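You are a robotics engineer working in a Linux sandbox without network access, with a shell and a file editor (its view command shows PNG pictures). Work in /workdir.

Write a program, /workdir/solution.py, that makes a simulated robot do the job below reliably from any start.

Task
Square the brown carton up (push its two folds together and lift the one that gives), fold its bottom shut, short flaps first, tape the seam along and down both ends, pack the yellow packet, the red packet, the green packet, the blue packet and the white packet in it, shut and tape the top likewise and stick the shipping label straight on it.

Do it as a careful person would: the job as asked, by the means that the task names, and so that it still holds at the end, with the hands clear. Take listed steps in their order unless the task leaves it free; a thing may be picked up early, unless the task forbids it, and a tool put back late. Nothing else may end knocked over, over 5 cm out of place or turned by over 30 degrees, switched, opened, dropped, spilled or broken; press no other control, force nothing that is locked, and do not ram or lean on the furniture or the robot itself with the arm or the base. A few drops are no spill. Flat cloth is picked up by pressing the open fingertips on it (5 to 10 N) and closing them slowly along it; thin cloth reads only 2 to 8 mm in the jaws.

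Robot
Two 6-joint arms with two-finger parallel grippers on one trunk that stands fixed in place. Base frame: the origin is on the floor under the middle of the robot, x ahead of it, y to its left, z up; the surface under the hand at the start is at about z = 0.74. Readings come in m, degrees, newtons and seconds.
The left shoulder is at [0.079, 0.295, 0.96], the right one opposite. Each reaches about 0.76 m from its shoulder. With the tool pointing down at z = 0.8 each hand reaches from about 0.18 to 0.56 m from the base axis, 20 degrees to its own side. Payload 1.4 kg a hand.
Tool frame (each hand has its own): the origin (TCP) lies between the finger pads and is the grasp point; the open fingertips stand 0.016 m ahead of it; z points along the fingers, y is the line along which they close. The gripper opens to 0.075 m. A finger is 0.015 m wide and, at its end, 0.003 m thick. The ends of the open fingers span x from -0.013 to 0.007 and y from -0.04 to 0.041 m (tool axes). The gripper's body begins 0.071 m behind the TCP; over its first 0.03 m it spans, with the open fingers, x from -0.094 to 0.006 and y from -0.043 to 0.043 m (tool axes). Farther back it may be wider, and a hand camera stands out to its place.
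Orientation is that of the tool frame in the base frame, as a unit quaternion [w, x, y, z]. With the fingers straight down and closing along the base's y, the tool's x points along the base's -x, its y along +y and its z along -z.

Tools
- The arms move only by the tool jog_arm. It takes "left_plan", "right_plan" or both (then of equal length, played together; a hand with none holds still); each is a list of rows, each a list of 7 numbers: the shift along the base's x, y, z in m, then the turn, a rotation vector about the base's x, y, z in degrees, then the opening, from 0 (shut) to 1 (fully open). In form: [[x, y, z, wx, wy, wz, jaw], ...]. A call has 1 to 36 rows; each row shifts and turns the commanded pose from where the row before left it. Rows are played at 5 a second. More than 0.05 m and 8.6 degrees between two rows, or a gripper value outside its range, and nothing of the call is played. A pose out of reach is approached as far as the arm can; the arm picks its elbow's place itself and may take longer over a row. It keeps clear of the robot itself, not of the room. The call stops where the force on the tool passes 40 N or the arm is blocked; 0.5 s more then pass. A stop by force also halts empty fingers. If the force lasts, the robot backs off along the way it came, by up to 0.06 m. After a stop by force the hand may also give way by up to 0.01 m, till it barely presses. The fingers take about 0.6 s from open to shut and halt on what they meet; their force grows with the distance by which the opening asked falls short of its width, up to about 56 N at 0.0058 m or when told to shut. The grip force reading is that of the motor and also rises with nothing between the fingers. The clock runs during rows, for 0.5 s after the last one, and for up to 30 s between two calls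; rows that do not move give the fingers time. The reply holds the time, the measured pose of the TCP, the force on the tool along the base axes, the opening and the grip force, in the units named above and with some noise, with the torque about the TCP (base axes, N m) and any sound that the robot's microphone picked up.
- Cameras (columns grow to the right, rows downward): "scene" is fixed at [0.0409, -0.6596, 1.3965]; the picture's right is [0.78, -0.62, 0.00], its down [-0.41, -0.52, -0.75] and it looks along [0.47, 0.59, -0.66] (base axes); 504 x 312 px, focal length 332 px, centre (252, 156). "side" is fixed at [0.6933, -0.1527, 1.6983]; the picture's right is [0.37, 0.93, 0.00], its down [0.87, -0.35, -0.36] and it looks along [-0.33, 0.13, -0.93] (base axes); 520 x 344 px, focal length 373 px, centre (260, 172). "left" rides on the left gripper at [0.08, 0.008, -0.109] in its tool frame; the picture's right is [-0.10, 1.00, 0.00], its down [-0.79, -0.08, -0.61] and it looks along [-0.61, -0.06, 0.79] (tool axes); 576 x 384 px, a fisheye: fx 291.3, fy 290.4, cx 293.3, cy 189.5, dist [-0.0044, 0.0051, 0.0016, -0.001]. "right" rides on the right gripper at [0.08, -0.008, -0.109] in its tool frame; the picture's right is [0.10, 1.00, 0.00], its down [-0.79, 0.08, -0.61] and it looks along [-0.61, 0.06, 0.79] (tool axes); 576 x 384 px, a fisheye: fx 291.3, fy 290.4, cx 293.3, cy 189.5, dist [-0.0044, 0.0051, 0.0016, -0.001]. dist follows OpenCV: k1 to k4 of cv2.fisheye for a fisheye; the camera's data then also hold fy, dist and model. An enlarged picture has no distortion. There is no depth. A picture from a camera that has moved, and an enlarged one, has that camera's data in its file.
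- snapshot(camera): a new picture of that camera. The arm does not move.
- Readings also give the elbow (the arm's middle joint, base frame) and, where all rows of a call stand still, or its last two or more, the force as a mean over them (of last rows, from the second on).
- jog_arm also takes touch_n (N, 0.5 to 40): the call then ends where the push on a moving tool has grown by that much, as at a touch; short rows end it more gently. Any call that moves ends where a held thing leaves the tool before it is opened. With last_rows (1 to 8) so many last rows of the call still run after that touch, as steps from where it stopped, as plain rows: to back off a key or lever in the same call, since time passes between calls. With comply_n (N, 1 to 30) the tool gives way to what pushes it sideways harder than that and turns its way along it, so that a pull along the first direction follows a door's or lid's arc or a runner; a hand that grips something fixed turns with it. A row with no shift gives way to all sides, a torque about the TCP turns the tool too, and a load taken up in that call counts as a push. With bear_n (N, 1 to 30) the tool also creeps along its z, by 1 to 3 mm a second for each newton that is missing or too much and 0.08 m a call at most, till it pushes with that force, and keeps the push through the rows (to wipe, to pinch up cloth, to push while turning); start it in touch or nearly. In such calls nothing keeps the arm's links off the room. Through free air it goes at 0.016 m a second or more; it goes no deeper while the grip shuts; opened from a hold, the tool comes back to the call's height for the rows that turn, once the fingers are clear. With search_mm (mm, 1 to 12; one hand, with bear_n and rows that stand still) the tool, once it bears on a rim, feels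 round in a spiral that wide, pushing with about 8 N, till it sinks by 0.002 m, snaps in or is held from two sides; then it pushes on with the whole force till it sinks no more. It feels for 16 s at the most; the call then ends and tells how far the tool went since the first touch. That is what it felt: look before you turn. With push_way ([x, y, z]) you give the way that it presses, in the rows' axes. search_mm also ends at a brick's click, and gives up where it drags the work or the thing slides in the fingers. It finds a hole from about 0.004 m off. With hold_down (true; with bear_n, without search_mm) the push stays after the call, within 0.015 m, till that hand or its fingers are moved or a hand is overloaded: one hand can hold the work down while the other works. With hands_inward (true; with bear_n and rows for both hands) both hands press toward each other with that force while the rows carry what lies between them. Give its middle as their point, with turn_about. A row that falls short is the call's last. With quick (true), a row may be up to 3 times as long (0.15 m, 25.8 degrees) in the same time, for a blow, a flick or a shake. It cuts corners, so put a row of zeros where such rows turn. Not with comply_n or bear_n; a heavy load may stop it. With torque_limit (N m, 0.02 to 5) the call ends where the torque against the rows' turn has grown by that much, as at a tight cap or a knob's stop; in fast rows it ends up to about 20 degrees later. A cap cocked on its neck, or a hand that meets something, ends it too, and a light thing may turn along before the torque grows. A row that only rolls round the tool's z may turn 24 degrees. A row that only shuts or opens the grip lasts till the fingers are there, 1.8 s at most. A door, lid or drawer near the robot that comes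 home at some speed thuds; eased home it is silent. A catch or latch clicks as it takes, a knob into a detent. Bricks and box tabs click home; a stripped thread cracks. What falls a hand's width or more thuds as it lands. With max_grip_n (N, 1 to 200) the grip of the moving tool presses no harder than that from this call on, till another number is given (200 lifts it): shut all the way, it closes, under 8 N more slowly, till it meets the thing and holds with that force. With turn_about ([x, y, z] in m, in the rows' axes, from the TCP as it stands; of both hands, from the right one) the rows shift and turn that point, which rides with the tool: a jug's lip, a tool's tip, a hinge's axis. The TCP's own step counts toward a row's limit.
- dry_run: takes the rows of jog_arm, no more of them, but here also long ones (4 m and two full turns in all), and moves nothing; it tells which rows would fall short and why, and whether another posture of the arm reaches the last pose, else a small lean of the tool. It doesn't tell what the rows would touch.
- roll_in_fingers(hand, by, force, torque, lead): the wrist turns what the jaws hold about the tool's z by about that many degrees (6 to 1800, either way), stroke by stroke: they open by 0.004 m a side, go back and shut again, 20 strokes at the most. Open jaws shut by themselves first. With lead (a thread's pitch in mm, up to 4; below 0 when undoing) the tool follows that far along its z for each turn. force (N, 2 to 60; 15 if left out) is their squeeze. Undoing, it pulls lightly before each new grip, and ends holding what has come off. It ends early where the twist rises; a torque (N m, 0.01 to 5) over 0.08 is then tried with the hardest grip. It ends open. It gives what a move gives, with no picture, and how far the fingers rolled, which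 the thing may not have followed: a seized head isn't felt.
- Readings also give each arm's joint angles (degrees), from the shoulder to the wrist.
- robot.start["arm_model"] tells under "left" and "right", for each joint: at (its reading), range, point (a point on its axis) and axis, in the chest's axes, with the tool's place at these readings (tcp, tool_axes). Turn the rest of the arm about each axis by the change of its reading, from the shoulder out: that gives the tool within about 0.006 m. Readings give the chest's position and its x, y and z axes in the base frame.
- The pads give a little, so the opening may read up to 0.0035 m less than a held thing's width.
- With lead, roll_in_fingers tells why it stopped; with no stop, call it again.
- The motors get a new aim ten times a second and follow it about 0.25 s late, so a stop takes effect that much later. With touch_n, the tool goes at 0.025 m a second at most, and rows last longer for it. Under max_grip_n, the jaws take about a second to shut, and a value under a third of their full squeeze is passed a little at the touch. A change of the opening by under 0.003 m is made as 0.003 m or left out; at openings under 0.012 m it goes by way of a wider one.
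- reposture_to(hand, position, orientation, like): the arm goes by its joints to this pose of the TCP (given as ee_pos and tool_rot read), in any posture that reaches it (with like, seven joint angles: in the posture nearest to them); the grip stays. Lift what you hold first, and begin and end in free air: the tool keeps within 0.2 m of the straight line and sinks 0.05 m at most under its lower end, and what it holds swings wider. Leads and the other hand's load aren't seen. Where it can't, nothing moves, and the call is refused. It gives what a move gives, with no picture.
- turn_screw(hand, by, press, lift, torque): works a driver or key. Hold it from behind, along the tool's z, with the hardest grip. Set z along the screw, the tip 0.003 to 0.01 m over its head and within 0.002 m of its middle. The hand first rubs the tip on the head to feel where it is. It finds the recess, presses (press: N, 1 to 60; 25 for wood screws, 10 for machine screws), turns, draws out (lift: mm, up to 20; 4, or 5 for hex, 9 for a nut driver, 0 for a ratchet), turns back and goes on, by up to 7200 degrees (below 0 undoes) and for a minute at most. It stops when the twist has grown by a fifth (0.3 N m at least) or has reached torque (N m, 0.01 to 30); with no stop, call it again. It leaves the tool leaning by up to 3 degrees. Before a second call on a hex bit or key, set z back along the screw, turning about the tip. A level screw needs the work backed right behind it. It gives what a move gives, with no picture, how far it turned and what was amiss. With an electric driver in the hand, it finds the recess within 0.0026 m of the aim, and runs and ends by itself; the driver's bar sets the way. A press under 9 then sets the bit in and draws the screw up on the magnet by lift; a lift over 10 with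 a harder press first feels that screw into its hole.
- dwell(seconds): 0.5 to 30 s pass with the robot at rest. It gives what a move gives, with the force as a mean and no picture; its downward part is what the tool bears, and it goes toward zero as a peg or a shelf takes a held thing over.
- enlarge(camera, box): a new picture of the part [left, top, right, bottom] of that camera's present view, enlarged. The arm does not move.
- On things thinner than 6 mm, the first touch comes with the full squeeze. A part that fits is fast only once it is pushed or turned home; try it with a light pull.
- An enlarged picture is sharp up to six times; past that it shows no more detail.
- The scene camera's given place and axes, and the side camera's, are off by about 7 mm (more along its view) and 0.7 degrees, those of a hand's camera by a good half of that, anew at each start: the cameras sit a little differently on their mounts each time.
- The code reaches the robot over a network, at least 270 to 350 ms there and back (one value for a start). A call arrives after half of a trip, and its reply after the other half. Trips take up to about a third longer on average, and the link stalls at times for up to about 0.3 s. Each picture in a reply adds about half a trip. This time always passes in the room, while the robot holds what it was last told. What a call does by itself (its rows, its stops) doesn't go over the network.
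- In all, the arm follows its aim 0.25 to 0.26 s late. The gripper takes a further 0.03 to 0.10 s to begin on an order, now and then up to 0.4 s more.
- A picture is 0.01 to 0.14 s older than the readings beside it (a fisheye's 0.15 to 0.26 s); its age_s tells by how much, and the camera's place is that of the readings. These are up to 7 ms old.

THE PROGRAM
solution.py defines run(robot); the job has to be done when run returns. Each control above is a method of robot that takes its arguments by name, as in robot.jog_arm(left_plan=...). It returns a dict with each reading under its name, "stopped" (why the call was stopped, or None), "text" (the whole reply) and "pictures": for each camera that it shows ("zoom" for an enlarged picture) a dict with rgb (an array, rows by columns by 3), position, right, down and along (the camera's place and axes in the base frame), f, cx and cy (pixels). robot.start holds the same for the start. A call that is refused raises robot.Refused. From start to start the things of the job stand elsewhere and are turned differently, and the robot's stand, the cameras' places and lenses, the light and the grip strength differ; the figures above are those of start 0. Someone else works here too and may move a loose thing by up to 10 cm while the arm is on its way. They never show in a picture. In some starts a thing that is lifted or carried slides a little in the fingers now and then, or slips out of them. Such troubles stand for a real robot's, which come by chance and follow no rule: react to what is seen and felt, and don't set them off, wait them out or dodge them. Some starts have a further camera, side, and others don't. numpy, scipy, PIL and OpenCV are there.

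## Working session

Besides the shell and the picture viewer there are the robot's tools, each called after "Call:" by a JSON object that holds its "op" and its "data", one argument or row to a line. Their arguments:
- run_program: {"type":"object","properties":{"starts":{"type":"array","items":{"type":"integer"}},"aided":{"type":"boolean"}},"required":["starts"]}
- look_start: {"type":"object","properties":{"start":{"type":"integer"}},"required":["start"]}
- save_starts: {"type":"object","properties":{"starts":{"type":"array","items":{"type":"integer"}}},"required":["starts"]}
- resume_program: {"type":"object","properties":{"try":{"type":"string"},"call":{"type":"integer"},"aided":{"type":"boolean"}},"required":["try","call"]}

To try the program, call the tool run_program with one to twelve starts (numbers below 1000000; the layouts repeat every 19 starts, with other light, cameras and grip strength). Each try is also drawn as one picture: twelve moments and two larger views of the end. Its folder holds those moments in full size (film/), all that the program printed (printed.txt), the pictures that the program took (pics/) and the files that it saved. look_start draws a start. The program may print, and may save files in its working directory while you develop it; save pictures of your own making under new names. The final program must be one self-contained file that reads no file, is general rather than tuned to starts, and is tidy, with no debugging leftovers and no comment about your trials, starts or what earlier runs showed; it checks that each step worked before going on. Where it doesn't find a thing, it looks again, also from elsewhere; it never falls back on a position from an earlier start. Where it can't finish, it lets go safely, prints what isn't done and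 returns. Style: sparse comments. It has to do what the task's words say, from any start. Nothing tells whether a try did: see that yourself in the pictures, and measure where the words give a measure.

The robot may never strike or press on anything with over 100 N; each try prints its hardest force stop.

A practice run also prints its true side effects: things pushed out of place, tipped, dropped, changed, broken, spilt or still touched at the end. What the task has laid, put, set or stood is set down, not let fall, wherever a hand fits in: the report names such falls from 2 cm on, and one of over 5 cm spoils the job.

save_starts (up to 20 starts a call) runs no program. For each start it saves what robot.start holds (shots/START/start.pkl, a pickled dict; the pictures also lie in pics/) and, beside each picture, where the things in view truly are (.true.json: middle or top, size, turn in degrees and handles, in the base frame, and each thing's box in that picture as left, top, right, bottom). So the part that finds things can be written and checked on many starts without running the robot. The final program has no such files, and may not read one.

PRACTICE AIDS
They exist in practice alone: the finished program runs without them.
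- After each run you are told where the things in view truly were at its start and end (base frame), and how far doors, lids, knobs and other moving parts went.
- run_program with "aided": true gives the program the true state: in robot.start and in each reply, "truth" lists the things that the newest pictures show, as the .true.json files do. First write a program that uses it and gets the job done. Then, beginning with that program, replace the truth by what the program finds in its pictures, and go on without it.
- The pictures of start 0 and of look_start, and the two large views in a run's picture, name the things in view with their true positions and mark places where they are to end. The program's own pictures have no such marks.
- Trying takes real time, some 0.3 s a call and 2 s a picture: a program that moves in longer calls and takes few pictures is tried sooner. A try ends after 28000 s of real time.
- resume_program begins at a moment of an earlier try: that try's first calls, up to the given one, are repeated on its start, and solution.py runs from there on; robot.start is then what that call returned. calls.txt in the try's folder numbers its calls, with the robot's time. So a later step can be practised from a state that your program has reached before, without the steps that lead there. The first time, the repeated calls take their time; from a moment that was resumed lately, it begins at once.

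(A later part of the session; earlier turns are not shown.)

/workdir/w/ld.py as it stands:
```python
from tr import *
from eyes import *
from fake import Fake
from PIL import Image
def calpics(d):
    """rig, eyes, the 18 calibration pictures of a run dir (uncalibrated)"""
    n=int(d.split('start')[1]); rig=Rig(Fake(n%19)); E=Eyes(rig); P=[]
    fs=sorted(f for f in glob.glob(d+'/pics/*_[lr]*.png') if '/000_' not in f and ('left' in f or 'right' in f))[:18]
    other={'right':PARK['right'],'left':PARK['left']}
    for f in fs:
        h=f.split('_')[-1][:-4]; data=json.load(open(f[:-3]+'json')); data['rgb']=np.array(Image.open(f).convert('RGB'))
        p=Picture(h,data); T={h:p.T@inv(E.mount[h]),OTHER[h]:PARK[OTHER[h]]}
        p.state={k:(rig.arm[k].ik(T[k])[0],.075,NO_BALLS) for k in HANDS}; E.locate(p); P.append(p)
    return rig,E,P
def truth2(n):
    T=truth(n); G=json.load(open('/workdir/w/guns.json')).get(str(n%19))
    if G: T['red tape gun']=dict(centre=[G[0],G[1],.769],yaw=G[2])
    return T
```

```bash
cd /workdir; cat src/things.py src/room.py
```

```text
from carton import *

# ---------------------------------------------------------------- packets

SLOTS = {'yellow': (0.053, 0.031), 'red': (0.053, -0.031), 'green': (-0.053, 0.031), 'blue': (-0.053, -0.031), 'white': (0, 0)}
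FLOOR = TABLE + 0.007


def hover(T, d=0.08):
    return shifted(T, d * unit(Z - T[..., :3, 2]))


def approach(T):
    return np.stack([T, hover(T, 0.03)], -3)


def packet_grasp(size, flip=0, pitch=0, along=0.0, deep=0.009, side=0, twist=0):
    return placed(0, 0, 0, flip + twist) @ pose((along, 0, size[2] / 2 - deep), tool(-Z - X * tan(pitch) - Y * tan(side), X))


def packet_load(size, grasp):
    radius = size.min() / 2
    middles = grid(*[np.linspace(radius - s / 2, s / 2 - radius, math.ceil(s / radius) - 1) for s in size])
    return Load(np.pad(apply(inv(grasp), middles), ((0, 0), (0, 1)), constant_values=radius), 0.8, inv(grasp)[:3, 3])


class PacketWork:
    def __init__(self, rig, room):
        self.rig, self.room = rig, room
        self.held = None

    def grasps(self, h, colour):
        """Ways in which this hand can take the packet, the best first: (as it is approached, as it is then held)."""
        size = self.room.size[colour]
        ways = grid((0, 180), (0, 15, -15, 30, -30, 42, 54), (0,), (0.009, 0.002), (0, 12, -12), (0, 12, -12))
        G = np.array([packet_grasp(size, *way) for way in ways])
        ease = self.rig.ease(h, approach(self.room.where[colour] @ G), 0.07, [colour], floor=TABLE)
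        cost = np.abs(ways) @ (0, 0.08, 0, -700, 0.4, 0.4) - np.minimum(ease, 10)
        return [(G[k], packet_grasp(size, *ways[k, :4])) for k in np.argsort(cost) if ease[k] > 1.5]

    def free_places(self, colour, region, z=TABLE):
        """Poses on the table at which the packet keeps clear of everything."""
        room, size = self.room, self.room.size[colour]
        x, y, yaw = grid(np.arange(room.edge + 0.04, 0.62, 0.025), np.arange(-0.3, room.wood + 0.06, 0.025), range(0, 360, 20)).T
        places = placed(x, y, z + size[2] / 2, yaw)[region(x, y)]
        rim = apply(places, traced(rectangle(-0.5, 0.5, -0.5, 0.5, 0), 3) * size)
        boxes = self.rig.boxes([colour] + ['carton'] * (z > TABLE))
        clear = np.min([box.distance(rim).min(-1) for box in boxes], 0)
        return places[(clear > 0.022) & (rim[..., 0].min(-1) > room.edge + 0.005)]

    def pick(self, h, colour, grasp, held):
        rig, room = self.rig, self.room
        before = room.where[colour]
        rig.park(OTHER[h])
        rig.travel(h, hover(before @ grasp), STROKE, hold=1)
        if not room.check(h, colour):
            require(shift_between(before, room.where[colour]) < 0.02, f'the {colour} packet has moved')
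            rig.travel(h, hover(before @ grasp))
        now = room.where[colour]
        G = now @ placed(0, 0, 0, 180 * (now[:3, 0] @ before[:3, 0] < 0)) @ grasp
        rig.move(h, [hover(G, 0.035), G], step=0.015, hold=1)
        width = rig.grip(h, 0, 8, hold=7)
        if abs(width - room.size[colour][1]) > 0.006:
            room.missing.add(colour)
            raise Trouble(f'the {colour} packet is not in the fingers')
        self.held, rig.load[h] = (h, colour, held), packet_load(room.size[colour], held)
        del rig.things[colour]
        rig.move(h, rig.arm[h].nearest(hover(G, 0.05), keep=2), step=0.02)

    def set_down(self, place):
        rig, (h, colour, held) = self.rig, self.held
        D = shifted(place @ held, Z * 0.001)
        rig.travel(h, hover(D, 0.05))
        rig.move(h, [hover(D, 0.025), D], step=0.012, hold=1)
        rig.grip(h, 0.072)
        self.held, rig.load[h] = None, Load()
        self.room.put(colour, place)
        rig.move(h, rig.arm[h].nearest(hover(D, 0.06), keep=2))

    def free_hand(self):
        """Sets down the packet that is held, or notes that it has been lost."""
        rig, (h, colour, held) = self.rig, self.held
        place = rig.tool(h) @ inv(held)
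        if abs(rig.opening(h) - self.room.size[colour][1]) < 0.008:
            places = self.free_places(colour, lambda x, y: y > -0.1)
            free = self.best_place(h, colour, held, places, norm(places[:, :2, 3] - place[:2, 3]))
            if free is not None:
                self.set_down(free)
        else:
            self.held, rig.load[h] = None, Load()
            self.room.lose(colour, place[:3, 3])

    def best_place(self, h, colour, held, places, cost):
        ease = self.rig.ease(h, approach(places @ held), 0.072, [colour], floor=TABLE) if len(places) else np.zeros(0)
        return places[np.argmin(np.where(ease > 5, cost - 0.003 * np.minimum(ease, 15), 9))] if (ease > 5).any() else None

    def move(self, h, colour, places, cost):
        """Takes the packet to the cheapest of these places; False if this hand can't."""
        for grasp, held in self.grasps(h, colour)[:12]:
            place = self.best_place(h, colour, held, places, cost)
            if place is not None:
                self.pick(h, colour, grasp, held)
                self.set_down(place)
                return True
        return False

    def clear_away(self, in_the_way):
        """Moves packets to the left, out of the way and into the left hand's reach."""
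        room = self.room
        for _ in range(12):
            stray = [c for c in COLOURS if in_the_way(room.where[c], room.size[c]) or not self.grasps('left', c)]
            if not stray:
                return
            for colour in stray:
                places = self.free_places(colour, lambda x, y: y > -0.05)
                places = places[~in_the_way(places, room.size[colour] + 0.02)]
                if self.move('left', colour, places, norm(places[:, :2, 3] - room.where[colour][:2, 3]) - 0.5 * places[:, 1, 3]):
                    break
                if room.where[colour][0, 3] > room.carton.x + 0.1:
                    flat = room.carton.at(TABLE)
                    places = self.free_places(colour, lambda x, y: (np.abs(apply(inv(flat), np.c_[x, y, 0 * x])[:, :2])
                                                                    < (0.15, 0.08)).all(1), TABLE + 0.012)
                    if self.move('right', colour, places, norm(places[:, :2, 3] - (0.3, 0.1))):
                        break
            else:
                raise Trouble(f'the {stray[0]} packet cannot be moved')

    def slot(self, colour):
        """Where the packet goes in the carton, and how the right hand has to hold it for that."""
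        (a, w), size = SLOTS[colour], self.room.size[colour]
        below = max(self.room.size[c][2] for c in COLOURS[:4]) if colour == 'white' else 0
        place = self.room.carton.at(FLOOR + below + size[2] / 2) @ pose((a, w, 0.003 * (w != 0)), rot(X, 8 * np.sign(w)) @ rot(Z, 180))
        return place, (15 * np.sign(a), (0, 0.026, -0.018)[int(np.sign(a))] * size[0] / PACKET[0])

    def pack(self, colour):
        rig, room = self.rig, self.room
        style = self.slot(colour)[1]

        def handy(places):
            G = np.array([packet_grasp(room.size[colour], flip, *style) for flip in (0, 180)])
            return G, rig.ease('right', approach(places[..., None, :, :] @ G), 0.07, [colour], floor=TABLE)

        if handy(room.where[colour])[1].max() < 2.5:
            places = self.free_places(colour, lambda x, y: y < 0.2)
            ease = handy(places)[1].max(-1)
            places, ease = places[ease > 7], ease[ease > 7]
            if not self.move('left', colour, places, 0.3 * norm(places[:, :2, 3] - room.where[colour][:2, 3]) - 0.005 * np.minimum(ease, 20)):
                self.make_room(colour)
        G, ease = handy(room.where[colour])
        self.pick('right', colour, G[ease.argmax()], G[ease.argmax()])
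        place = self.slot(colour)[0]
        D = place @ packet_grasp(room.size[colour], 0, *style)
        entry = shifted(D, -room.carton.at(0)[:3, 1] * SLOTS[colour][1] / 2)
        way = [rig.arm['right'].nearest(shifted(entry, Z * (z - entry[2, 3])), 0 * Z, 6) for z in (0.975, 0.91, max(0.85, D[2, 3] + 0.05))]
        way += [shifted(D, Z * 0.035)]
        rig.travel('right', way[0])
        rig.move('right', way[1:], step=0.02)
        rig.move('right', shifted(D, Z * 0.002), step=0.01, hold=1)
        rig.grip('right', room.size[colour][1] + 0.008)
        self.held, rig.load['right'] = None, Load()
        room.where[colour] = place
        rig.move('right', way[::-1], step=0.025)

    def make_room(self, colour):
        """Moves the packet that lies nearest to where the hands meet to the far left."""
        room = self.room
        others = sorted((c for c in COLOURS if c != colour and c in self.rig.things), key=lambda c: norm(room.where[c][:2, 3] - (0.33, 0.03)))
        for other in others:
            places = self.free_places(other, lambda x, y: (y > 0.18) | (x > 0.5))
            if self.move('left', other, places, norm(places[:, :2, 3] - room.where[other][:2, 3])):
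                break
        raise Trouble(f'there was no place to hand the {colour} packet over')


# ---------------------------------------------------------------- tape

def gun_grasp(tilt, along, height, camera):
    return pose((along, -0.017, height), tool(vec(sin(tilt), 0, -cos(tilt)), camera))


TURNING, TAPING = gun_grasp(30, -0.052, -0.004, -X), gun_grasp(10, -0.042, -0.007, X)
GUN_GRASPS = (TURNING, TAPING, gun_grasp(45, -0.052, -0.004, -X), gun_grasp(30, -0.045, -0.005, X))
GUN_BALLS = np.array([(*p, 0.03) for p in [*circle(ROLL, 0.028, 6), (0.115, -0.03, 0), (0.128, -0.04, 0), (-0.085, -0.017, 0), (-0.13, -0.017, 0)]])


def gun_load(grasp):
    return Load(carried(inv(grasp), GUN_BALLS), 4.7, apply(inv(grasp), 0.02 * X))


class TapeWork:
    def __init__(self, rig, room):
        self.rig, self.room = rig, room
        self.home = self.rest = self.grasp = None

    def take(self, grasp):
        rig, room = self.rig, self.room
        before = room.where['gun']
        rig.travel('right', shifted(before @ grasp, Z * 0.1), 0.055, hold=1)
        if not room.check('right', 'gun'):
            require(self.reach(room.where['gun'], grasp) > 1, 'the tape gun has moved')
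            rig.travel('right', shifted(room.where['gun'] @ grasp, Z * 0.08), 0.055)
        G = room.where['gun'] @ grasp
        rig.move('right', shifted(G, Z * 0.045), 0.055)
        rig.move('right', G, step=0.01, hold=1)
        width = rig.grip('right', 0, 200, hold=4)
        require(0.015 < width < 0.03, 'the tape gun is not in the fingers')
        self.home = room.where['gun'] if self.home is None else self.home
        self.grasp, rig.load['right'] = grasp, gun_load(grasp)
        del rig.things['gun']
        rig.move('right', shifted(G, Z * 0.025), step=0.01)

    def put(self, T):
        rig, G = self.rig, T @ self.grasp
        if norm((G - rig.tool('right'))[:3, 3]) > 0.13:
            rig.travel('right', shifted(G, Z * 0.06))
        rig.move('right', shifted(G, Z * 0.025), step=0.015, turn=5)
        rig.move('right', G, step=0.008, hold=1)
        self.grasp, rig.load['right'] = None, Load()
        rig.move('right', G, hold=1)
        rig.grip('right', 0.055)
        self.room.put('gun', T)
        rig.move('right', rig.arm['right'].nearest(shifted(G, Z * 0.09), keep=2))

    def free_hand(self):
        """Lays the gun down, or notes that it has been lost."""
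        rig = self.rig
        if 0.015 < rig.opening('right') < 0.03:
            self.put(self.rest)
        else:
            self.room.lose('gun', (rig.tool('right') @ inv(self.grasp))[:3, 3])
            self.grasp, rig.load['right'] = None, Load()

    def reach(self, T, grasp):
        return self.rig.ease('right', [shifted(T @ grasp, Z * up) for up in (0, 0.06)], 0.055, ['gun'])

    def bring(self, target):
        """Lays the gun at the target, in several goes if the wrist can't turn so far in one."""
        for _ in range(4):
            gun = self.room.where['gun']
            if norm((gun - target)[:2, 3]) < 0.012 and angle(gun, target) < 6:
                return
            ways = [(grasp, blend(gun, target, s)) for s in (1, 0.7, 0.4) for grasp in GUN_GRASPS]
            grasp, T = first_that_fits(ways, lambda way: min(self.reach(gun, way[0]), self.reach(way[1], way[0])), 4, 'move the tape gun')
            self.take(grasp)
            self.put(T)
        raise Trouble('the tape gun cannot be brought to its place')

    def turn_ready(self, keep_off):
        """Turns the gun on the table so that it can be taken for taping, and clear of these spheres."""
        rig, room, gun = self.rig, self.room, self.room.where['gun']
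        steps = grid((0, 0.03, -0.03, 0.06, -0.06, 0.1, -0.1), (0, -0.015, -0.03, -0.045, 0.03, 0.06, -0.09), range(-20, 90, 5))
        steps = steps[np.argsort(np.abs(steps) @ (600, 1000, 1))]
        places = [shifted(about(apply(gun, ROLL), Z, turn) @ gun, (dx, dy, 0)) for dx, dy, turn in steps]

        def ease(T):
            roll = apply(T, ROLL)
            if roll[1] < room.right_edge + 0.04 or roll[0] < room.edge + 0.08 or self.reach(T, TAPING) < 1:
                return -1
            return min(self.reach(T, TURNING), self.reach(T, TAPING), 1000 * box_gap(keep_off, room.parts('gun', T)) + 2,
                       1000 * box_gap(carried(T, GUN_BALLS), rig.boxes(['gun'])) + 10)

        self.rest = first_that_fits(places, ease, 9, 'lay the tape gun ready')
        self.bring(self.rest)

    def turn_back(self):
        self.bring(self.home)

    def roller(self, carton, a, z, lean, push=0, press=0):
        """The gun with its roller's middle at a, z; push is toward the carton's left end."""
        R, rim = rot(-Y, lean) @ np.column_stack([-Z, X, -Y]), carton.rim()
        G = rim @ pose(vec(a, 0, z) - R @ ROLLER, R)
        return Press(G @ (TAPING if self.grasp is None else self.grasp), rim[:3, :3] @ vec(-push, 0, -press), apply(G, ROLLER))

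    def strokes(self, carton):
        """Up the right end and onto the top; along it and down the left end; cut and away."""
        start = [(0.19, 0.02, 0), (0.17, -0.052, 0), (0.14, -0.052, 0)]
        first = [(0.136, -0.052, 0, 6), (0.136, -0.052, 0, 6), (0.136, -0.02, 0, 6, -1), (0.136, 0, 0, 5, -1), (0.132, 0.018, 0, 2),
                 (0.118, 0.02, 0), (0.116, 0.014, 0, 0, 7), (0.116, 0.014, 0, 0, 7), (0.03, 0.014, 3, 1, 7)]
        second = [(0.03 - 0.14 * s, 0.014, 3 + 45 * s, 1, 7) for s in np.linspace(0, 1, 15)]
        second += [(-0.125, 0.012, 48, 1, 3), (-0.142, 0.008, 48), (-0.146, -0.008, 48), (-0.146, -0.008, 48), (-0.136, -0.01, 48, -5),
                   (-0.136, -0.01, 48, -5), (-0.136, -0.052, 48, -5, 1), (-0.136, -0.052, 48, -5, 1)]
        cut = [(-0.136, -0.052, lean, -5) for lean in (42, 36, 30, 24, 24)] + [(-0.15, -0.05, 30), (-0.17, -0.04, 30)]
        away = [(-0.17, 0.04, 30), (-0.05, 0.06, 15), (0.1, 0.06, 0)]
        return [[self.roller(carton, *row) for row in rows] for rows in (start, first, second, cut, away)]

    def steady(self, carton, z=0.0, force=0):
        T = carton.rim() @ tip(vec(-0.036, 0.065, z), tool(-Z + level(-70) * tan(27), level(-70)))
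< truncated lines 288-302 >
...  rig.travel('left', self.steady(carton, 0.035).T, 0)
        rig.move('left', [self.steady(carton), self.steady(carton, 0, 10)], step=0.012, turn=3)
        rig.move('right', second, step=0.008, turn=4)
        rig.move('right', cut, step=0.008, turn=3)
        rig.move('right', away, step=0.02, turn=5)
        rig.move('left', [self.steady(carton), backed(self.steady(carton).T, 0.05)], step=0.02)
        self.put(self.rest)


# ---------------------------------------------------------------- label

def label_grasp(y, z, pitch, twist, side):
    return pose((0, y, z), rot(X, -pitch) @ rot(Z, twist) @ tool(Y, side * X))


class LabelWork:
    def __init__(self, rig, room):
        self.rig, self.room = rig, room

    def laid(self, across):
        return self.room.carton.rim() @ placed(0, across, 0, -90)

    def laying(self, across, twist, side):
        return [self.laid(across) @ label_grasp(y, z, 25, twist, side) for y, z in
                ((-0.041, 0.09), (-0.044, 0.045), (-0.048, 0.02), (-0.083, 0.024), (-0.13, 0.07))]

    def peeling(self, pitch, twist, side):
        return [self.room.where['label'] @ label_grasp(y, z, pitch, twist, side) for y, z in
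                ((-0.11, 0.01), (-0.082, 0), (-0.052, 0), (-0.056, 0.015), (-0.06, 0.04), (-0.06, 0.09))]

    def dab(self, across, points, force=7):
        rig = self.rig
        for y, x in points:
            T = rig.arm['right'].nearest(tip(apply(self.laid(across), (x, y, 0)), self.room.carton.rim()[:3, :3] @ leaning(-15)), keep=8)
            if norm((rig.tool('right') - T)[:3, 3]) > 0.1:
                rig.travel('right', shifted(T, Z * 0.04), 0)
            rig.move('right', [shifted(rig.tool('right'), Z * 0.015), shifted(T, Z * 0.015)], step=0.02)
            rig.move('right', [T, Press(T, -Z * force)], step=0.008, hold=1)

    def stick(self):
        rig, room = self.rig, self.room
        rig.park('right')
        if not room.again('label', room.look(['left'] * 2, room.parts('label', room.where['label'])[1].corners(), ignore=['label'])):
            room.hunt('label')

        def ease(way):
            pitch, twist, side, across = way
            return min(rig.ease('left', self.peeling(pitch, twist, side), 0.024, ['label'], floor=TABLE),
                       rig.ease('left', self.laying(across, twist, side), 0.014, ['carton']))

        ways = [(pitch, twist, side, across) for twist in (0, 15, -15, 30, -30) for pitch in (14, 20, 26)
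                for side in (-1, 1) for across in (-0.044, 0.044)]
        pitch, twist, side, across = first_that_fits(ways, ease, 8, 'take the label')
        peeling, laying = self.peeling(pitch, twist, side), self.laying(across, twist, side)
        rig.travel('left', peeling[0], 0.026)
        rig.move('left', peeling[1:3], step=0.008, hold=1)
        rig.grip('left', 0, 20, hold=6)
        rig.move('left', peeling[3:], step=0.008)
        rig.load['left'] = Load(carried(inv(label_grasp(-0.052, 0, 0, twist, side)),
                                        np.array([(x, y, z, 0.02) for x in (-0.02, 0.02) for y, z in ((0, -0.008), (0.035, -0.022))])))
        rig.travel('left', laying[0])
        rig.load['left'] = Load()
        rig.move('left', laying[1:3], step=0.008, hold=1)
        self.dab(across, [(0.04, 0), (0, 0)])
        rig.grip('left', 0.014, hold=4)
        rig.move('left', laying[3], step=0.005, hold=1)
        rig.move('left', laying[4], step=0.02)
        rig.park('left')
        self.dab(across, [(-0.04, 0), (-0.044, 0.026), (0, 0.026), (0.044, 0.026), (0.044, -0.026), (0, -0.026), (-0.044, -0.026)])
        rig.move('right', shifted(rig.tool('right'), Z * 0.04))
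from sight import *

# ---------------------------------------------------------------- the room

UNEXPLORED = [Box(pose((0.65, 0, TABLE)), (1, 2, 0.2)), Box(pose((0.8, 0, 0.9)), (0.44, 2, 0.6))]
RESTING = (PACKET, PACKET[[0, 2, 1]], PACKET[[1, 2, 0]])
FEEDER_IN_LABEL = pose((0, 0.026, -0.0375))
GOOD = 0.5


def step_in(profile, first, last):
    """The index from first to last at which a profile rises most."""
    return max(range(max(first, 3), min(last, len(profile) - 3)), key=lambda k: sum(profile[k:k + 3]) - sum(profile[k - 3:k]))


def shift_between(A, B):
    return norm((A - B)[:3, 3]) + 0.001 * abs(wrap(heading(A[:, 0]) - heading(B[:, 0]), 180))


def outline(box):
    return [apply(box.T, p) for p in block(2 * box.half + 0.01)]


class Room:
    """What stands where, as far as it has been seen."""

    def __init__(self, rig):
        self.rig, self.eyes = rig, Eyes(rig)
        self.rng = np.random.default_rng(1)
        self.where, self.size, self.carton = {}, {colour: PACKET for colour in COLOURS}, None
        self.guesses, self.missing = [], set()
        self.edge = self.right_edge = self.wood = None
        rig.things['unexplored'] = UNEXPLORED

    def parts(self, name, T):
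        if name == 'gun':
            return [Box(T @ pose(middle), size) for middle, size in GUN_BOXES]
        if name == 'label':
            return [Box(T @ FEEDER_IN_LABEL, FEEDER), Box(T, (*LABEL, 0.002))]
        return [Box(T, self.size[name])]

    def put(self, name, T):
        self.where[name], self.rig.things[name] = T, self.parts(name, T)

    def put_carton(self, carton):
        self.carton, self.rig.things['carton'] = carton, carton.boxes()

    def tour(self, spread=0):
        """Pictures of the whole table by both hands."""
        pictures = []
        for h in HANDS:
            self.rig.park(OTHER[h])
            for q in LOOKING_POSTURES + self.rng.uniform(-spread, spread, LOOKING_POSTURES.shape):
                self.rig.travel(h, q, STROKE, hold=2)
                pictures.append(self.eyes.take(h))
        return pictures

    def viewpoint(self, h, points, earlier=(), ignore=(), rise=(40, 88)):
        """A posture from which the camera has a free view of the points, unlike the earlier ones."""
        rig, arm, n, between = self.rig, self.rig.arm[h], 3000, self.rng.uniform
        middle = points.mean(0)
        radius = norm(points - middle).max()
        turn, up, tilt, roll = np.radians([between(0, 360, n), between(*rise, n), between(10, 26, n), between(0, 360, n)])
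        way = np.stack([np.cos(turn) * np.cos(up), np.sin(turn) * np.cos(up), np.sin(up)], -1)
        sight = np.stack([-np.sin(tilt), between(-0.25, 0.25, n), np.cos(tilt)], -1)
        R = tool(-way, np.stack([np.cos(roll), np.sin(roll), 0 * roll], -1)) @ np.swapaxes(tool(sight, X), 1, 2)
        eye = middle + way * (between(0.2, 0.33, (n, 1)) + 0.7 * radius)
        q, margin = arm.ik(pose(eye - R @ self.eyes.mount[h][:3, 3], R))
        keep = (margin > 6) & (np.abs(q[:, 4] - 90) < 65)
        q, eye, way, R = q[keep], eye[keep], way[keep], R[keep] @ self.eyes.mount[h][:3, :3]
        seen = self.eyes.bare[h].shows((points - eye[:, None]) @ R)
        cost = norm((q - rig.joints(h)) * (1.5, 1.5, 1, 0.7, 0.7, 0.5)) / 500 + 0.5 * norm(eye - middle)
        for picture in earlier:
            cost += 2 * np.maximum(way @ unit(picture.T[:3, 3] - middle) - 0.7, 0)
        best = np.argsort(cost - seen.mean(1))[:150]
        best = best[rig.clearance(h, q[best], jaw=STROKE) > 0.025][:40]
        require(len(best), f'the {h} hand finds no place to look from')
        rays = points[:, None] + (eye[best, None, None] - points[:, None]) * np.linspace(0.05, 0.95, 16)[:, None]
        rays = np.pad(rays, ((0, 0),) * 3 + ((0, 1),), constant_values=0.008)
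        other = rig.arm[OTHER[h]].balls(rig.joints(OTHER[h]))
        clear = (gap(rays, other) > 0) & (box_gap(rays, rig.boxes(('unexplored', *ignore))) > 0)
        return q[best[np.argmin(cost[best] - (seen[best] & clear).mean(1))]]

    def look(self, hands, points, **how):
        pictures = []
        for h in hands:
            self.rig.travel(h, self.viewpoint(h, points, pictures, **how), STROKE, hold=1)
            pictures.append(self.eyes.take(h))
        return pictures

    def clutter(self, but=()):
        """Polygons that may look like card."""
        boxes = [box for name, boxes in self.rig.things.items() if name not in ('carton', 'unexplored', *but) for box in boxes]
        return [traced(rectangle(0.1, 1.2, self.wood - 0.005, 1, TABLE), 10)] + [p for box in boxes for p in outline(box)]

    def survey(self, pictures):
        table, card = (fused(pictures, kind, TABLE) for kind in ('table', 'card'))
        row, column = (lambda x: round((x - SEARCH_CORNER[0]) / SEARCH_RES)), (lambda y: round((y - SEARCH_CORNER[1]) / SEARCH_RES))
        top = np.maximum(table, card)
        near = step_in(top[:, column(-0.5):column(0.3)].mean(1), row(0.1), row(0.36))
        right = step_in(top[near + 3:near + 70].mean(0), 0, column(-0.45))
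        wood = step_in((card - table)[near + 3:near + 110].mean(0), column(0.1), column(0.5))
        self.edge = SEARCH_CORNER[0] + near * SEARCH_RES
        self.right_edge, self.wood = SEARCH_CORNER[1] + vec(right, wood) * SEARCH_RES
        x, y, yaw = search(pictures, LEAFLET_SHAPE, TABLE, range(-15, 16, 3), 1,
                           lambda x, y: (abs(x - self.edge - 0.45) < 0.12) & (y < self.wood - 0.2))[0]
        self.rig.things['leaflet'] = [Box(placed(x, y, TABLE, yaw) @ pose((0.1, 0, 0.15), rot(Y, 12)), (0.12, 0.44, 0.33))]
        for name in ('gun', 'label', 'green', 'blue', 'red', 'yellow', 'white'):
            if not self.pick_out(name, pictures):
                self.hunt(name)
        x, y, yaw = search(pictures, FLAT_SHAPE, TABLE, range(-175, 0, 5), 1, lambda x, y: y < self.wood - 0.15)[0]
        self.put_carton(Carton(x, y, yaw, shear=FLAT_SHEAR))
        self.fit_carton(best_views(pictures, self.carton.shape(), 5), [self.carton])
        del self.rig.things['unexplored']

    def forms(self, name, tumbled):
        """(shape, height of its origin, size) for the ways in which a thing may lie."""
        if name in COLOURS:
            return ([(packet_shape(name, size), TABLE + size[2] / 2, size) for size in RESTING] if tumbled
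                    else [(packet_shape(name), TABLE + PACKET[2] / 2, PACKET)])
        return [(GUN_SHAPE, TABLE + 0.029, None) if name == 'gun' else (LABEL_SHAPE, TABLE + FEEDER[2], None)]

    def pick_out(self, name, pictures, near=None, tumbled=False):
        """Finds a thing in pictures, anywhere or where it was; True if it is there."""
        others = [T[:2, 3] for other, T in self.where.items() if other != name and other in self.rig.things]
        yaws = range(-140, -39, 10) if name == 'label' else range(0, 360, 10)

        def vacant(x, y):
            return np.all([x > self.edge] + [np.hypot(x - a, y - b) > 0.045 for a, b in others], 0)

        results = []
        for shape, z, size in self.forms(name, tumbled):
            def shape_at(v):
                return moved(shape, placed(v[0], v[1], z, v[2]))

            starts = (search(pictures, shape, z, yaws, 3, vacant) if near is None
                      else [vec(*near[:2, 3], heading(near[:, 0]))])
            for start in starts:
                views = best_views(pictures, shape_at(start), 4)
                if views:
                    v, quality = fit(views, shape_at, start, (0.006, 0.006, 4))
                    results.append((quality, placed(v[0], v[1], z, v[2]), size))
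                    if quality > 0.7:
                        break
        quality, T, size = max(results, key=lambda r: r[0], default=(0, None, None))
        if quality < GOOD:
            return False
        self.size[name] = size
        self.put(name, T)
        self.missing.discard(name)
        return True

    def again(self, name, pictures):
        """Finds a thing that has been seen before."""
        return any(self.pick_out(name, pictures, near, tumbled) for tumbled in (False, True)[:1 + (name in COLOURS)]
                   for near in (self.where[name], None))

    def check(self, h, name):
        """Makes sure of a thing's place with this hand's camera, from where it is or else from better places."""
        picture, before = self.eyes.take(h), self.where[name]
        if self.pick_out(name, [picture], before) and shift_between(before, self.where[name]) < 0.02:
            return True
        self.put(name, before)
        if not self.again(name, [picture] + self.look([h, h], circle(before[:3, 3], 0.12, 8), ignore=[name])):
            self.lose(name, before[:3, 3])
            raise Trouble(f'the {name} is not where it was')
        return False

    def lose(self, name, near):
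        self.where[name] = placed(*near[:2], TABLE, 0)
        self.rig.things[name] = [Box(self.where[name], (0.2, 0.2, 0.12))]
        self.missing.add(name)

    def hunt(self, name):
        """Looks for a thing round its last place and then all over the table."""
        places = [vec(self.edge + x, y, TABLE) for y in (0.2, -0.05, -0.4) for x in (0.1, 0.32)]
        if name in self.where:
            places = [self.where[name][:3, 3]] + sorted(places, key=lambda p: norm(p - self.where[name][:3, 3]))
        for place in places:
            h = 'left' if place[1] > -0.1 else 'right'
            self.rig.park(OTHER[h])
            pictures = self.look([h, h], circle(place, 0.12, 8), ignore=[name])
            if any(self.pick_out(name, pictures, None, tumbled) for tumbled in (False, True)[:1 + (name in COLOURS)]):
                return
        raise Trouble(f'the {name} is nowhere to be seen')

    def fit_carton(self, pictures, guesses, free=(), reach=0.0):
        """Fits the best of the guesses, tried within reach of where they stand; True if that matches."""
        names, clutter = ('x', 'y', 'yaw', *free), self.clutter()
        windows = [Window(p, guesses[0].shape(), reach + 0.1, clutter) for p in pictures]
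        span = np.arange(-reach, reach + 0.001, 0.03)
        guesses = [replace(c, x=c.x + dx, y=c.y + dy) for c in guesses for dx, dy in grid(span, span)]
        guess = max(guesses, key=lambda c: sum(w.score(shape) for shape in [c.shape()] for w in windows))

        def carton_at(v):
            carton = replace(guess, **dict(zip(names, map(float, v))))
            return replace(carton, shear=FLAT_SHEAR if carton.shear > 80 else max(carton.shear, -45))

        v, self.quality = fit(pictures, lambda v: carton_at(v).shape(), [getattr(guess, name) for name in names],
                              (0.012, 0.012, 4) + (8,) * len(free), clutter)
        if self.quality > GOOD:
            self.put_carton(carton_at(v))
        return self.quality > GOOD

    def see_carton(self, hands=HANDS, free=(), pictures=()):
        guesses, pictures = self.guesses or [self.carton], list(pictures)
        for reach in (0, 0.12):
            pictures += self.look(hands, guesses[0].plates()[[0, 1, 3, 4, 6, 7, 9, 10], 2:].reshape(-1, 3), ignore=['carton'])
            if self.fit_carton(pictures, guesses, free, reach):
                self.guesses = []
                return self.carton
        raise Trouble('the carton is not as expected')
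```

```bash
cd /workdir/w; timeout 500 python3 sim.py 0 1 3 2>&1 | tail -20
```

```text
0 FAIL folding the bottom : hand out of reach: other arm, row 2 ['fold:63', 'fold_flaps:353', 'crease:337', 'travel:222', 'play:113']
0 | lG lW | | | t [149] cpu 6
1 FAIL taping the bottom : the flaps are not flat under the fingers ['seal:72', 'hold_flaps:366', 'require:26']
1 | | | slide(0.41 -0.20 -80) | | t [229] cpu 4
3 FAIL taping the bottom : the flaps are not flat under the fingers ['seal:72', 'hold_flaps:366', 'require:26']
3 | lY lG rW lW | | | | t [297] cpu 6
```

```bash
cd /workdir; cat w/ld.py; cat src/arm.py; sed -n 283,305p src/things.py
```

```text
from tr import *
from eyes import *
from fake import Fake
from PIL import Image
def calpics(d):
    """rig, eyes, the 18 calibration pictures of a run dir (uncalibrated)"""
    n=int(d.split('start')[1]); rig=Rig(Fake(n%19)); E=Eyes(rig); P=[]
    fs=sorted(f for f in glob.glob(d+'/pics/*_[lr]*.png') if '/000_' not in f and ('left' in f or 'right' in f))[:18]
    other={'right':PARK['right'],'left':PARK['left']}
    for f in fs:
        h=f.split('_')[-1][:-4]; data=json.load(open(f[:-3]+'json')); data['rgb']=np.array(Image.open(f).convert('RGB'))
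        p=Picture(h,data); T={h:p.T@inv(E.mount[h]),OTHER[h]:PARK[OTHER[h]]}
        p.state={k:(rig.arm[k].ik(T[k])[0],.075,NO_BALLS) for k in HANDS}; E.locate(p); P.append(p)
    return rig,E,P
def truth2(n):
    T=truth(n); G=json.load(open('/workdir/w/guns.json')).get(str(n%19))
    if G: T['red tape gun']=dict(centre=[G[0],G[1],.769],yaw=G[2])
    return T
from geo import *

# ---------------------------------------------------------------- kinematics

UPPER, FORE, RISE, WRIST = 0.264, 0.245, 0.06, 0.074
TCP_FROM_WRIST = vec(0.044, 0, 0.1664)
STIFFNESS = vec(1.8, 4, 4, 0.33, 0.19, 0.2)
SAG = vec(0, 0.9, 0, 1.8, 4, 0)
PLAY = vec(0, 0, 0, 0.18, 0, 0)
STROKE = 0.075
FINGERTIP = vec(0, 0, 0.016)
DOWN = tool(-Z, -X)
SHELF = Box(pose((0, 0, 0.465)), (0.33, 0.876, 0.8))

HULL_BALLS = np.array([
    [0, 0, 0.008, 0.008], [-0.008, 0, -0.01, 0.016], [-0.02, 0, -0.035, 0.03],
    [-0.02, 0.025, -0.07, 0.03], [-0.02, -0.025, -0.07, 0.03], [-0.07, 0.025, -0.07, 0.028],
    [-0.07, -0.025, -0.07, 0.028], [-0.044, 0, -0.11, 0.033], [-0.044, 0, -0.145, 0.036],
    [0.02, 0, -0.12, 0.01], [0.05, 0, -0.12, 0.01], [0.085, 0, -0.12, 0.017]])
FINGER_BALLS = np.array([[x, r, z, r] for z, r, xs in (
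    (0.013, 0.0025, (0.004, -0.005)), (0.002, 0.0035, (0.003, -0.015)), (-0.011, 0.0045, (0.002, -0.012, -0.027)),
    (-0.026, 0.007, (-0.001, -0.02, -0.039)), (-0.043, 0.0095, (-0.003, -0.03, -0.057)),
    (-0.061, 0.011, (-0.005, -0.032, -0.058, -0.083))) for x in xs])
PLATE_BALLS = np.array([[x, y, -0.08, 0.012] for x in (-0.005, -0.044, -0.083) for y in (-0.032, 0, 0.032)])
LEANS = np.array([np.eye(3)] + [rot(axis, a) for a in (2, 4, 6, 9, 12, 15, 19, 24, 30, 37, 45, 55)
                                for axis in grid(*[(-1, 0, 1)] * 3) if axis.any()])


def hand_balls(opening):
    finger = FINGER_BALLS + (0, opening / 2, 0, 0)
    return np.vstack([finger, finger * (1, -1, 1, 1), PLATE_BALLS, HULL_BALLS[7:]])


def carried(T, balls):
    p = apply(T, balls[:, :3])
    return np.concatenate([p, np.broadcast_to(balls[:, 3:], p.shape[:-1] + (1,))], -1)


def gap(A, B):
    d = norm(A[..., :, None, :3] - B[..., None, :, :3])
    return (d - A[..., :, None, 3] - B[..., None, :, 3]).min((-1, -2))


def box_gap(balls, boxes):
    out = np.ones(balls.shape[:-2])
    for box in boxes:
        out = np.minimum(out, (box.distance(balls[..., :3]) - balls[..., 3]).min(-1))
    return out


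def trunk_gap(B):
    """Clearance from the room that the robot keeps free round its pole and shelf."""
    pole = np.hypot(B[..., 0], B[..., 1]) - 0.025
    return (np.minimum(pole, SHELF.distance(B[..., :3])) - B[..., 3]).min(-1)


class Arm:
    """One arm; poses and joint sets may be stacked."""
    USED = [0, 1, 3, 4, 5, 6]

    def __init__(self, side, model, chest):
        self.s = SIDE[side]
        self.lo, self.hi = np.array(model['range'])[self.USED].T
        self.base = np.array(model['point'][0]) * (1, 1, 0) + chest
        self.offset, self.shift = np.zeros(6), np.zeros(3)
        self.zeroed = self.ik(pose((0.33, -0.2 * self.s, 0.9), DOWN))[0]

    def frames(self, q):
        """Tool pose, a point on each joint and each joint's axis."""
        a = np.radians(np.asarray(q, float))[..., None]
        s, turn = self.s, self.s * a[..., 0, :]
        out, side = X * np.cos(turn) + Y * np.sin(turn), Y * np.cos(turn) - X * np.sin(turn)

        def ahead(pitch):
            return out * np.cos(pitch) - Z * np.sin(pitch)

        p1 = a[..., 1, :] - np.pi / 2
        p2 = p1 + a[..., 2, :]
        p3 = p2 + a[..., 3, :]
        shoulder = self.base + 0.02 * out
        elbow = shoulder + UPPER * ahead(p1)
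        knuckle = elbow + FORE * ahead(p2) + RISE * ahead(p2 - np.pi / 2)
        wrist = knuckle + WRIST * ahead(p3)
        x0 = ahead(p3 + np.pi / 2)
        z = ahead(p3) * np.sin(a[..., 4, :]) + s * side * np.cos(a[..., 4, :])
        x = x0 * np.cos(a[..., 5, :]) + s * np.cross(z, x0) * np.sin(a[..., 5, :])
        T = np.zeros(out.shape[:-1] + (4, 4))
        T[..., :3, :3] = np.stack([x, np.cross(z, x), z], -1)
        T[..., :3, 3] = wrist + T[..., :3, :3] @ TCP_FROM_WRIST
        T[..., 3, 3] = 1
        pts = np.stack([self.base + 0 * out, shoulder, elbow, knuckle, wrist, wrist], -2)
        return T, pts, np.stack([s * Z + 0 * out, side, side, side, s * x0, s * z], -2)

    def fk(self, q):
        return self.frames(q)[0]

    def ik(self, T):
        """Joint angles for T, and the degrees left to the nearest limit (below 0: out of reach)."""
        T = np.asarray(T)
        x, z = T[..., :3, 0], T[..., :3, 2]
        w = T[..., :3, 3] - T[..., :3, :3] @ TCP_FROM_WRIST - self.base
        turn = np.arctan2(w[..., 1], w[..., 0])
        out = X * np.cos(turn)[..., None] + Y * np.sin(turn)[..., None]
        pitch = np.arctan2(-z[..., 2], dot(z, out))
        x0 = -out * np.sin(pitch)[..., None] - Z * np.cos(pitch)[..., None]
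        r = dot(w, out) - 0.02 - WRIST * np.cos(pitch)
        h = w[..., 2] + WRIST * np.sin(pitch)
        fore, kink = math.hypot(FORE, RISE), math.atan2(RISE, FORE)
        c = (r * r + h * h - UPPER ** 2 - fore ** 2) / (2 * UPPER * fore)
        bend = np.arccos(np.clip(c, -1, 1))
        j2 = np.arctan2(r, h) - np.arctan2(fore * np.sin(bend), UPPER + fore * np.cos(bend))
        j3 = bend + kink
        q = np.degrees(np.stack([
            self.s * turn, j2, j3, wrap(pitch - j2 - j3 + np.pi / 2, 2 * np.pi),
            np.arccos(np.clip(self.s * dot(z, np.cross(Z, out)), -1, 1)),
            self.s * np.arctan2(dot(np.cross(x0, x), z), dot(x0, x))], -1))
        return q, np.minimum(self.margin(q), (0.98 - c) * 150)

    def margin(self, q):
        return np.minimum(q - self.offset - self.lo, self.hi + self.offset - q).min(-1)

    def nearest(self, T, point=FINGERTIP, keep=5):
        """T, leaned about a point of the tool as little as it takes to be in reach."""
        C = np.tile(T, (len(LEANS), 1, 1))
        C[:, :3, :3] = T[:3, :3] @ LEANS
        C[:, :3, 3] = apply(T, point) - C[:, :3, :3] @ point
        margin = self.ik(C)[1]
        first = np.argmax(margin >= min(keep, margin.max()))
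        ring = slice(0, 1) if first == 0 else slice(first, first + 26 - (first - 1) % 26)
        return C[ring][margin[ring].argmax()]

    def give(self, q, point, force):
        """How far (degrees) the command has to lead q to exert this force at this point."""
        _, pts, axes = self.frames(q)
        lever = np.asarray(point)[..., None, :] - pts
        return dot(np.cross(axes, lever), np.asarray(force)[..., None, :]) / STIFFNESS

    def error(self, q):
        """How far (degrees) the joints stand from what their motors read: zero offset, sag and play."""
        lever = self.give(q, apply(self.fk(q), vec(-0.04, 0, -0.1)), -Z) * STIFFNESS
        return self.offset + SAG * lever + PLAY * np.tanh(lever / 0.005)

    def cancelling(self, offset):
        """The shift of the base that makes up for these offsets in the middle of the work space."""
        return (self.fk(self.zeroed) - self.fk(self.zeroed + offset))[:3, 3]

    def true(self, read):
        return read + self.error(read)

    def motor(self, q, lead=0):
        return np.clip(q - self.error(q) + lead, self.lo + 0.7, self.hi - 0.7)

    def balls(self, q, hand=HULL_BALLS):
        """Spheres (x, y, z, radius) that cover the arm; the hand's come last."""
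        T, p, axes = self.frames(q)
        housing = p[..., 4, :] - 0.04 * self.s * axes[..., 4, :]
        parts = []
        for a, b, radius, n in ((p[..., 1, :], p[..., 2, :], 0.042, 6), (p[..., 2, :], p[..., 3, :], 0.04, 7),
                                (housing, p[..., 4, :], 0.037, 2)):
            line = a[..., None, :] + np.linspace(0, 1, n)[:, None] * (b - a)[..., None, :]
            parts.append(np.concatenate([line, np.full(line.shape[:-1] + (1,), radius)], -1))
        return np.concatenate(parts + [carried(T, hand)], -2)
        away = [(-0.17, 0.04, 30), (-0.05, 0.06, 15), (0.1, 0.06, 0)]
        return [[self.roller(carton, *row) for row in rows] for rows in (start, first, second, cut, away)]

    def steady(self, carton, z=0.0, force=0):
        T = carton.rim() @ tip(vec(-0.036, 0.065, z), tool(-Z + level(-70) * tan(27), level(-70)))
        return Press(T, -Z * force)

    def ease(self, carton):
        return min(self.rig.ease('right', sum(self.strokes(carton), [])[::2], 0.022, ['carton', 'gun', *COLOURS], gun_load(TAPING).balls),
                   self.rig.ease('left', [self.steady(carton)], 0, ['carton']))

    def tape(self):
        rig, carton = self.rig, self.room.carton
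        self.take(TAPING)
        start, first, second, cut, away = self.strokes(carton)
        rig.travel('right', start[0].T)
        rig.move('right', start[1:], step=0.012)
        rig.move('right', first, step=0.008, turn=3)
        rig.move('left', backed(rig.tool('left'), 0.04))
        rig.travel('left', self.steady(carton, 0.035).T, 0)
        rig.move('left', [self.steady(carton), self.steady(carton, 0, 10)], step=0.012, turn=3)
        rig.move('right', second, step=0.008, turn=4)
        rig.move('right', cut, step=0.008, turn=3)
```

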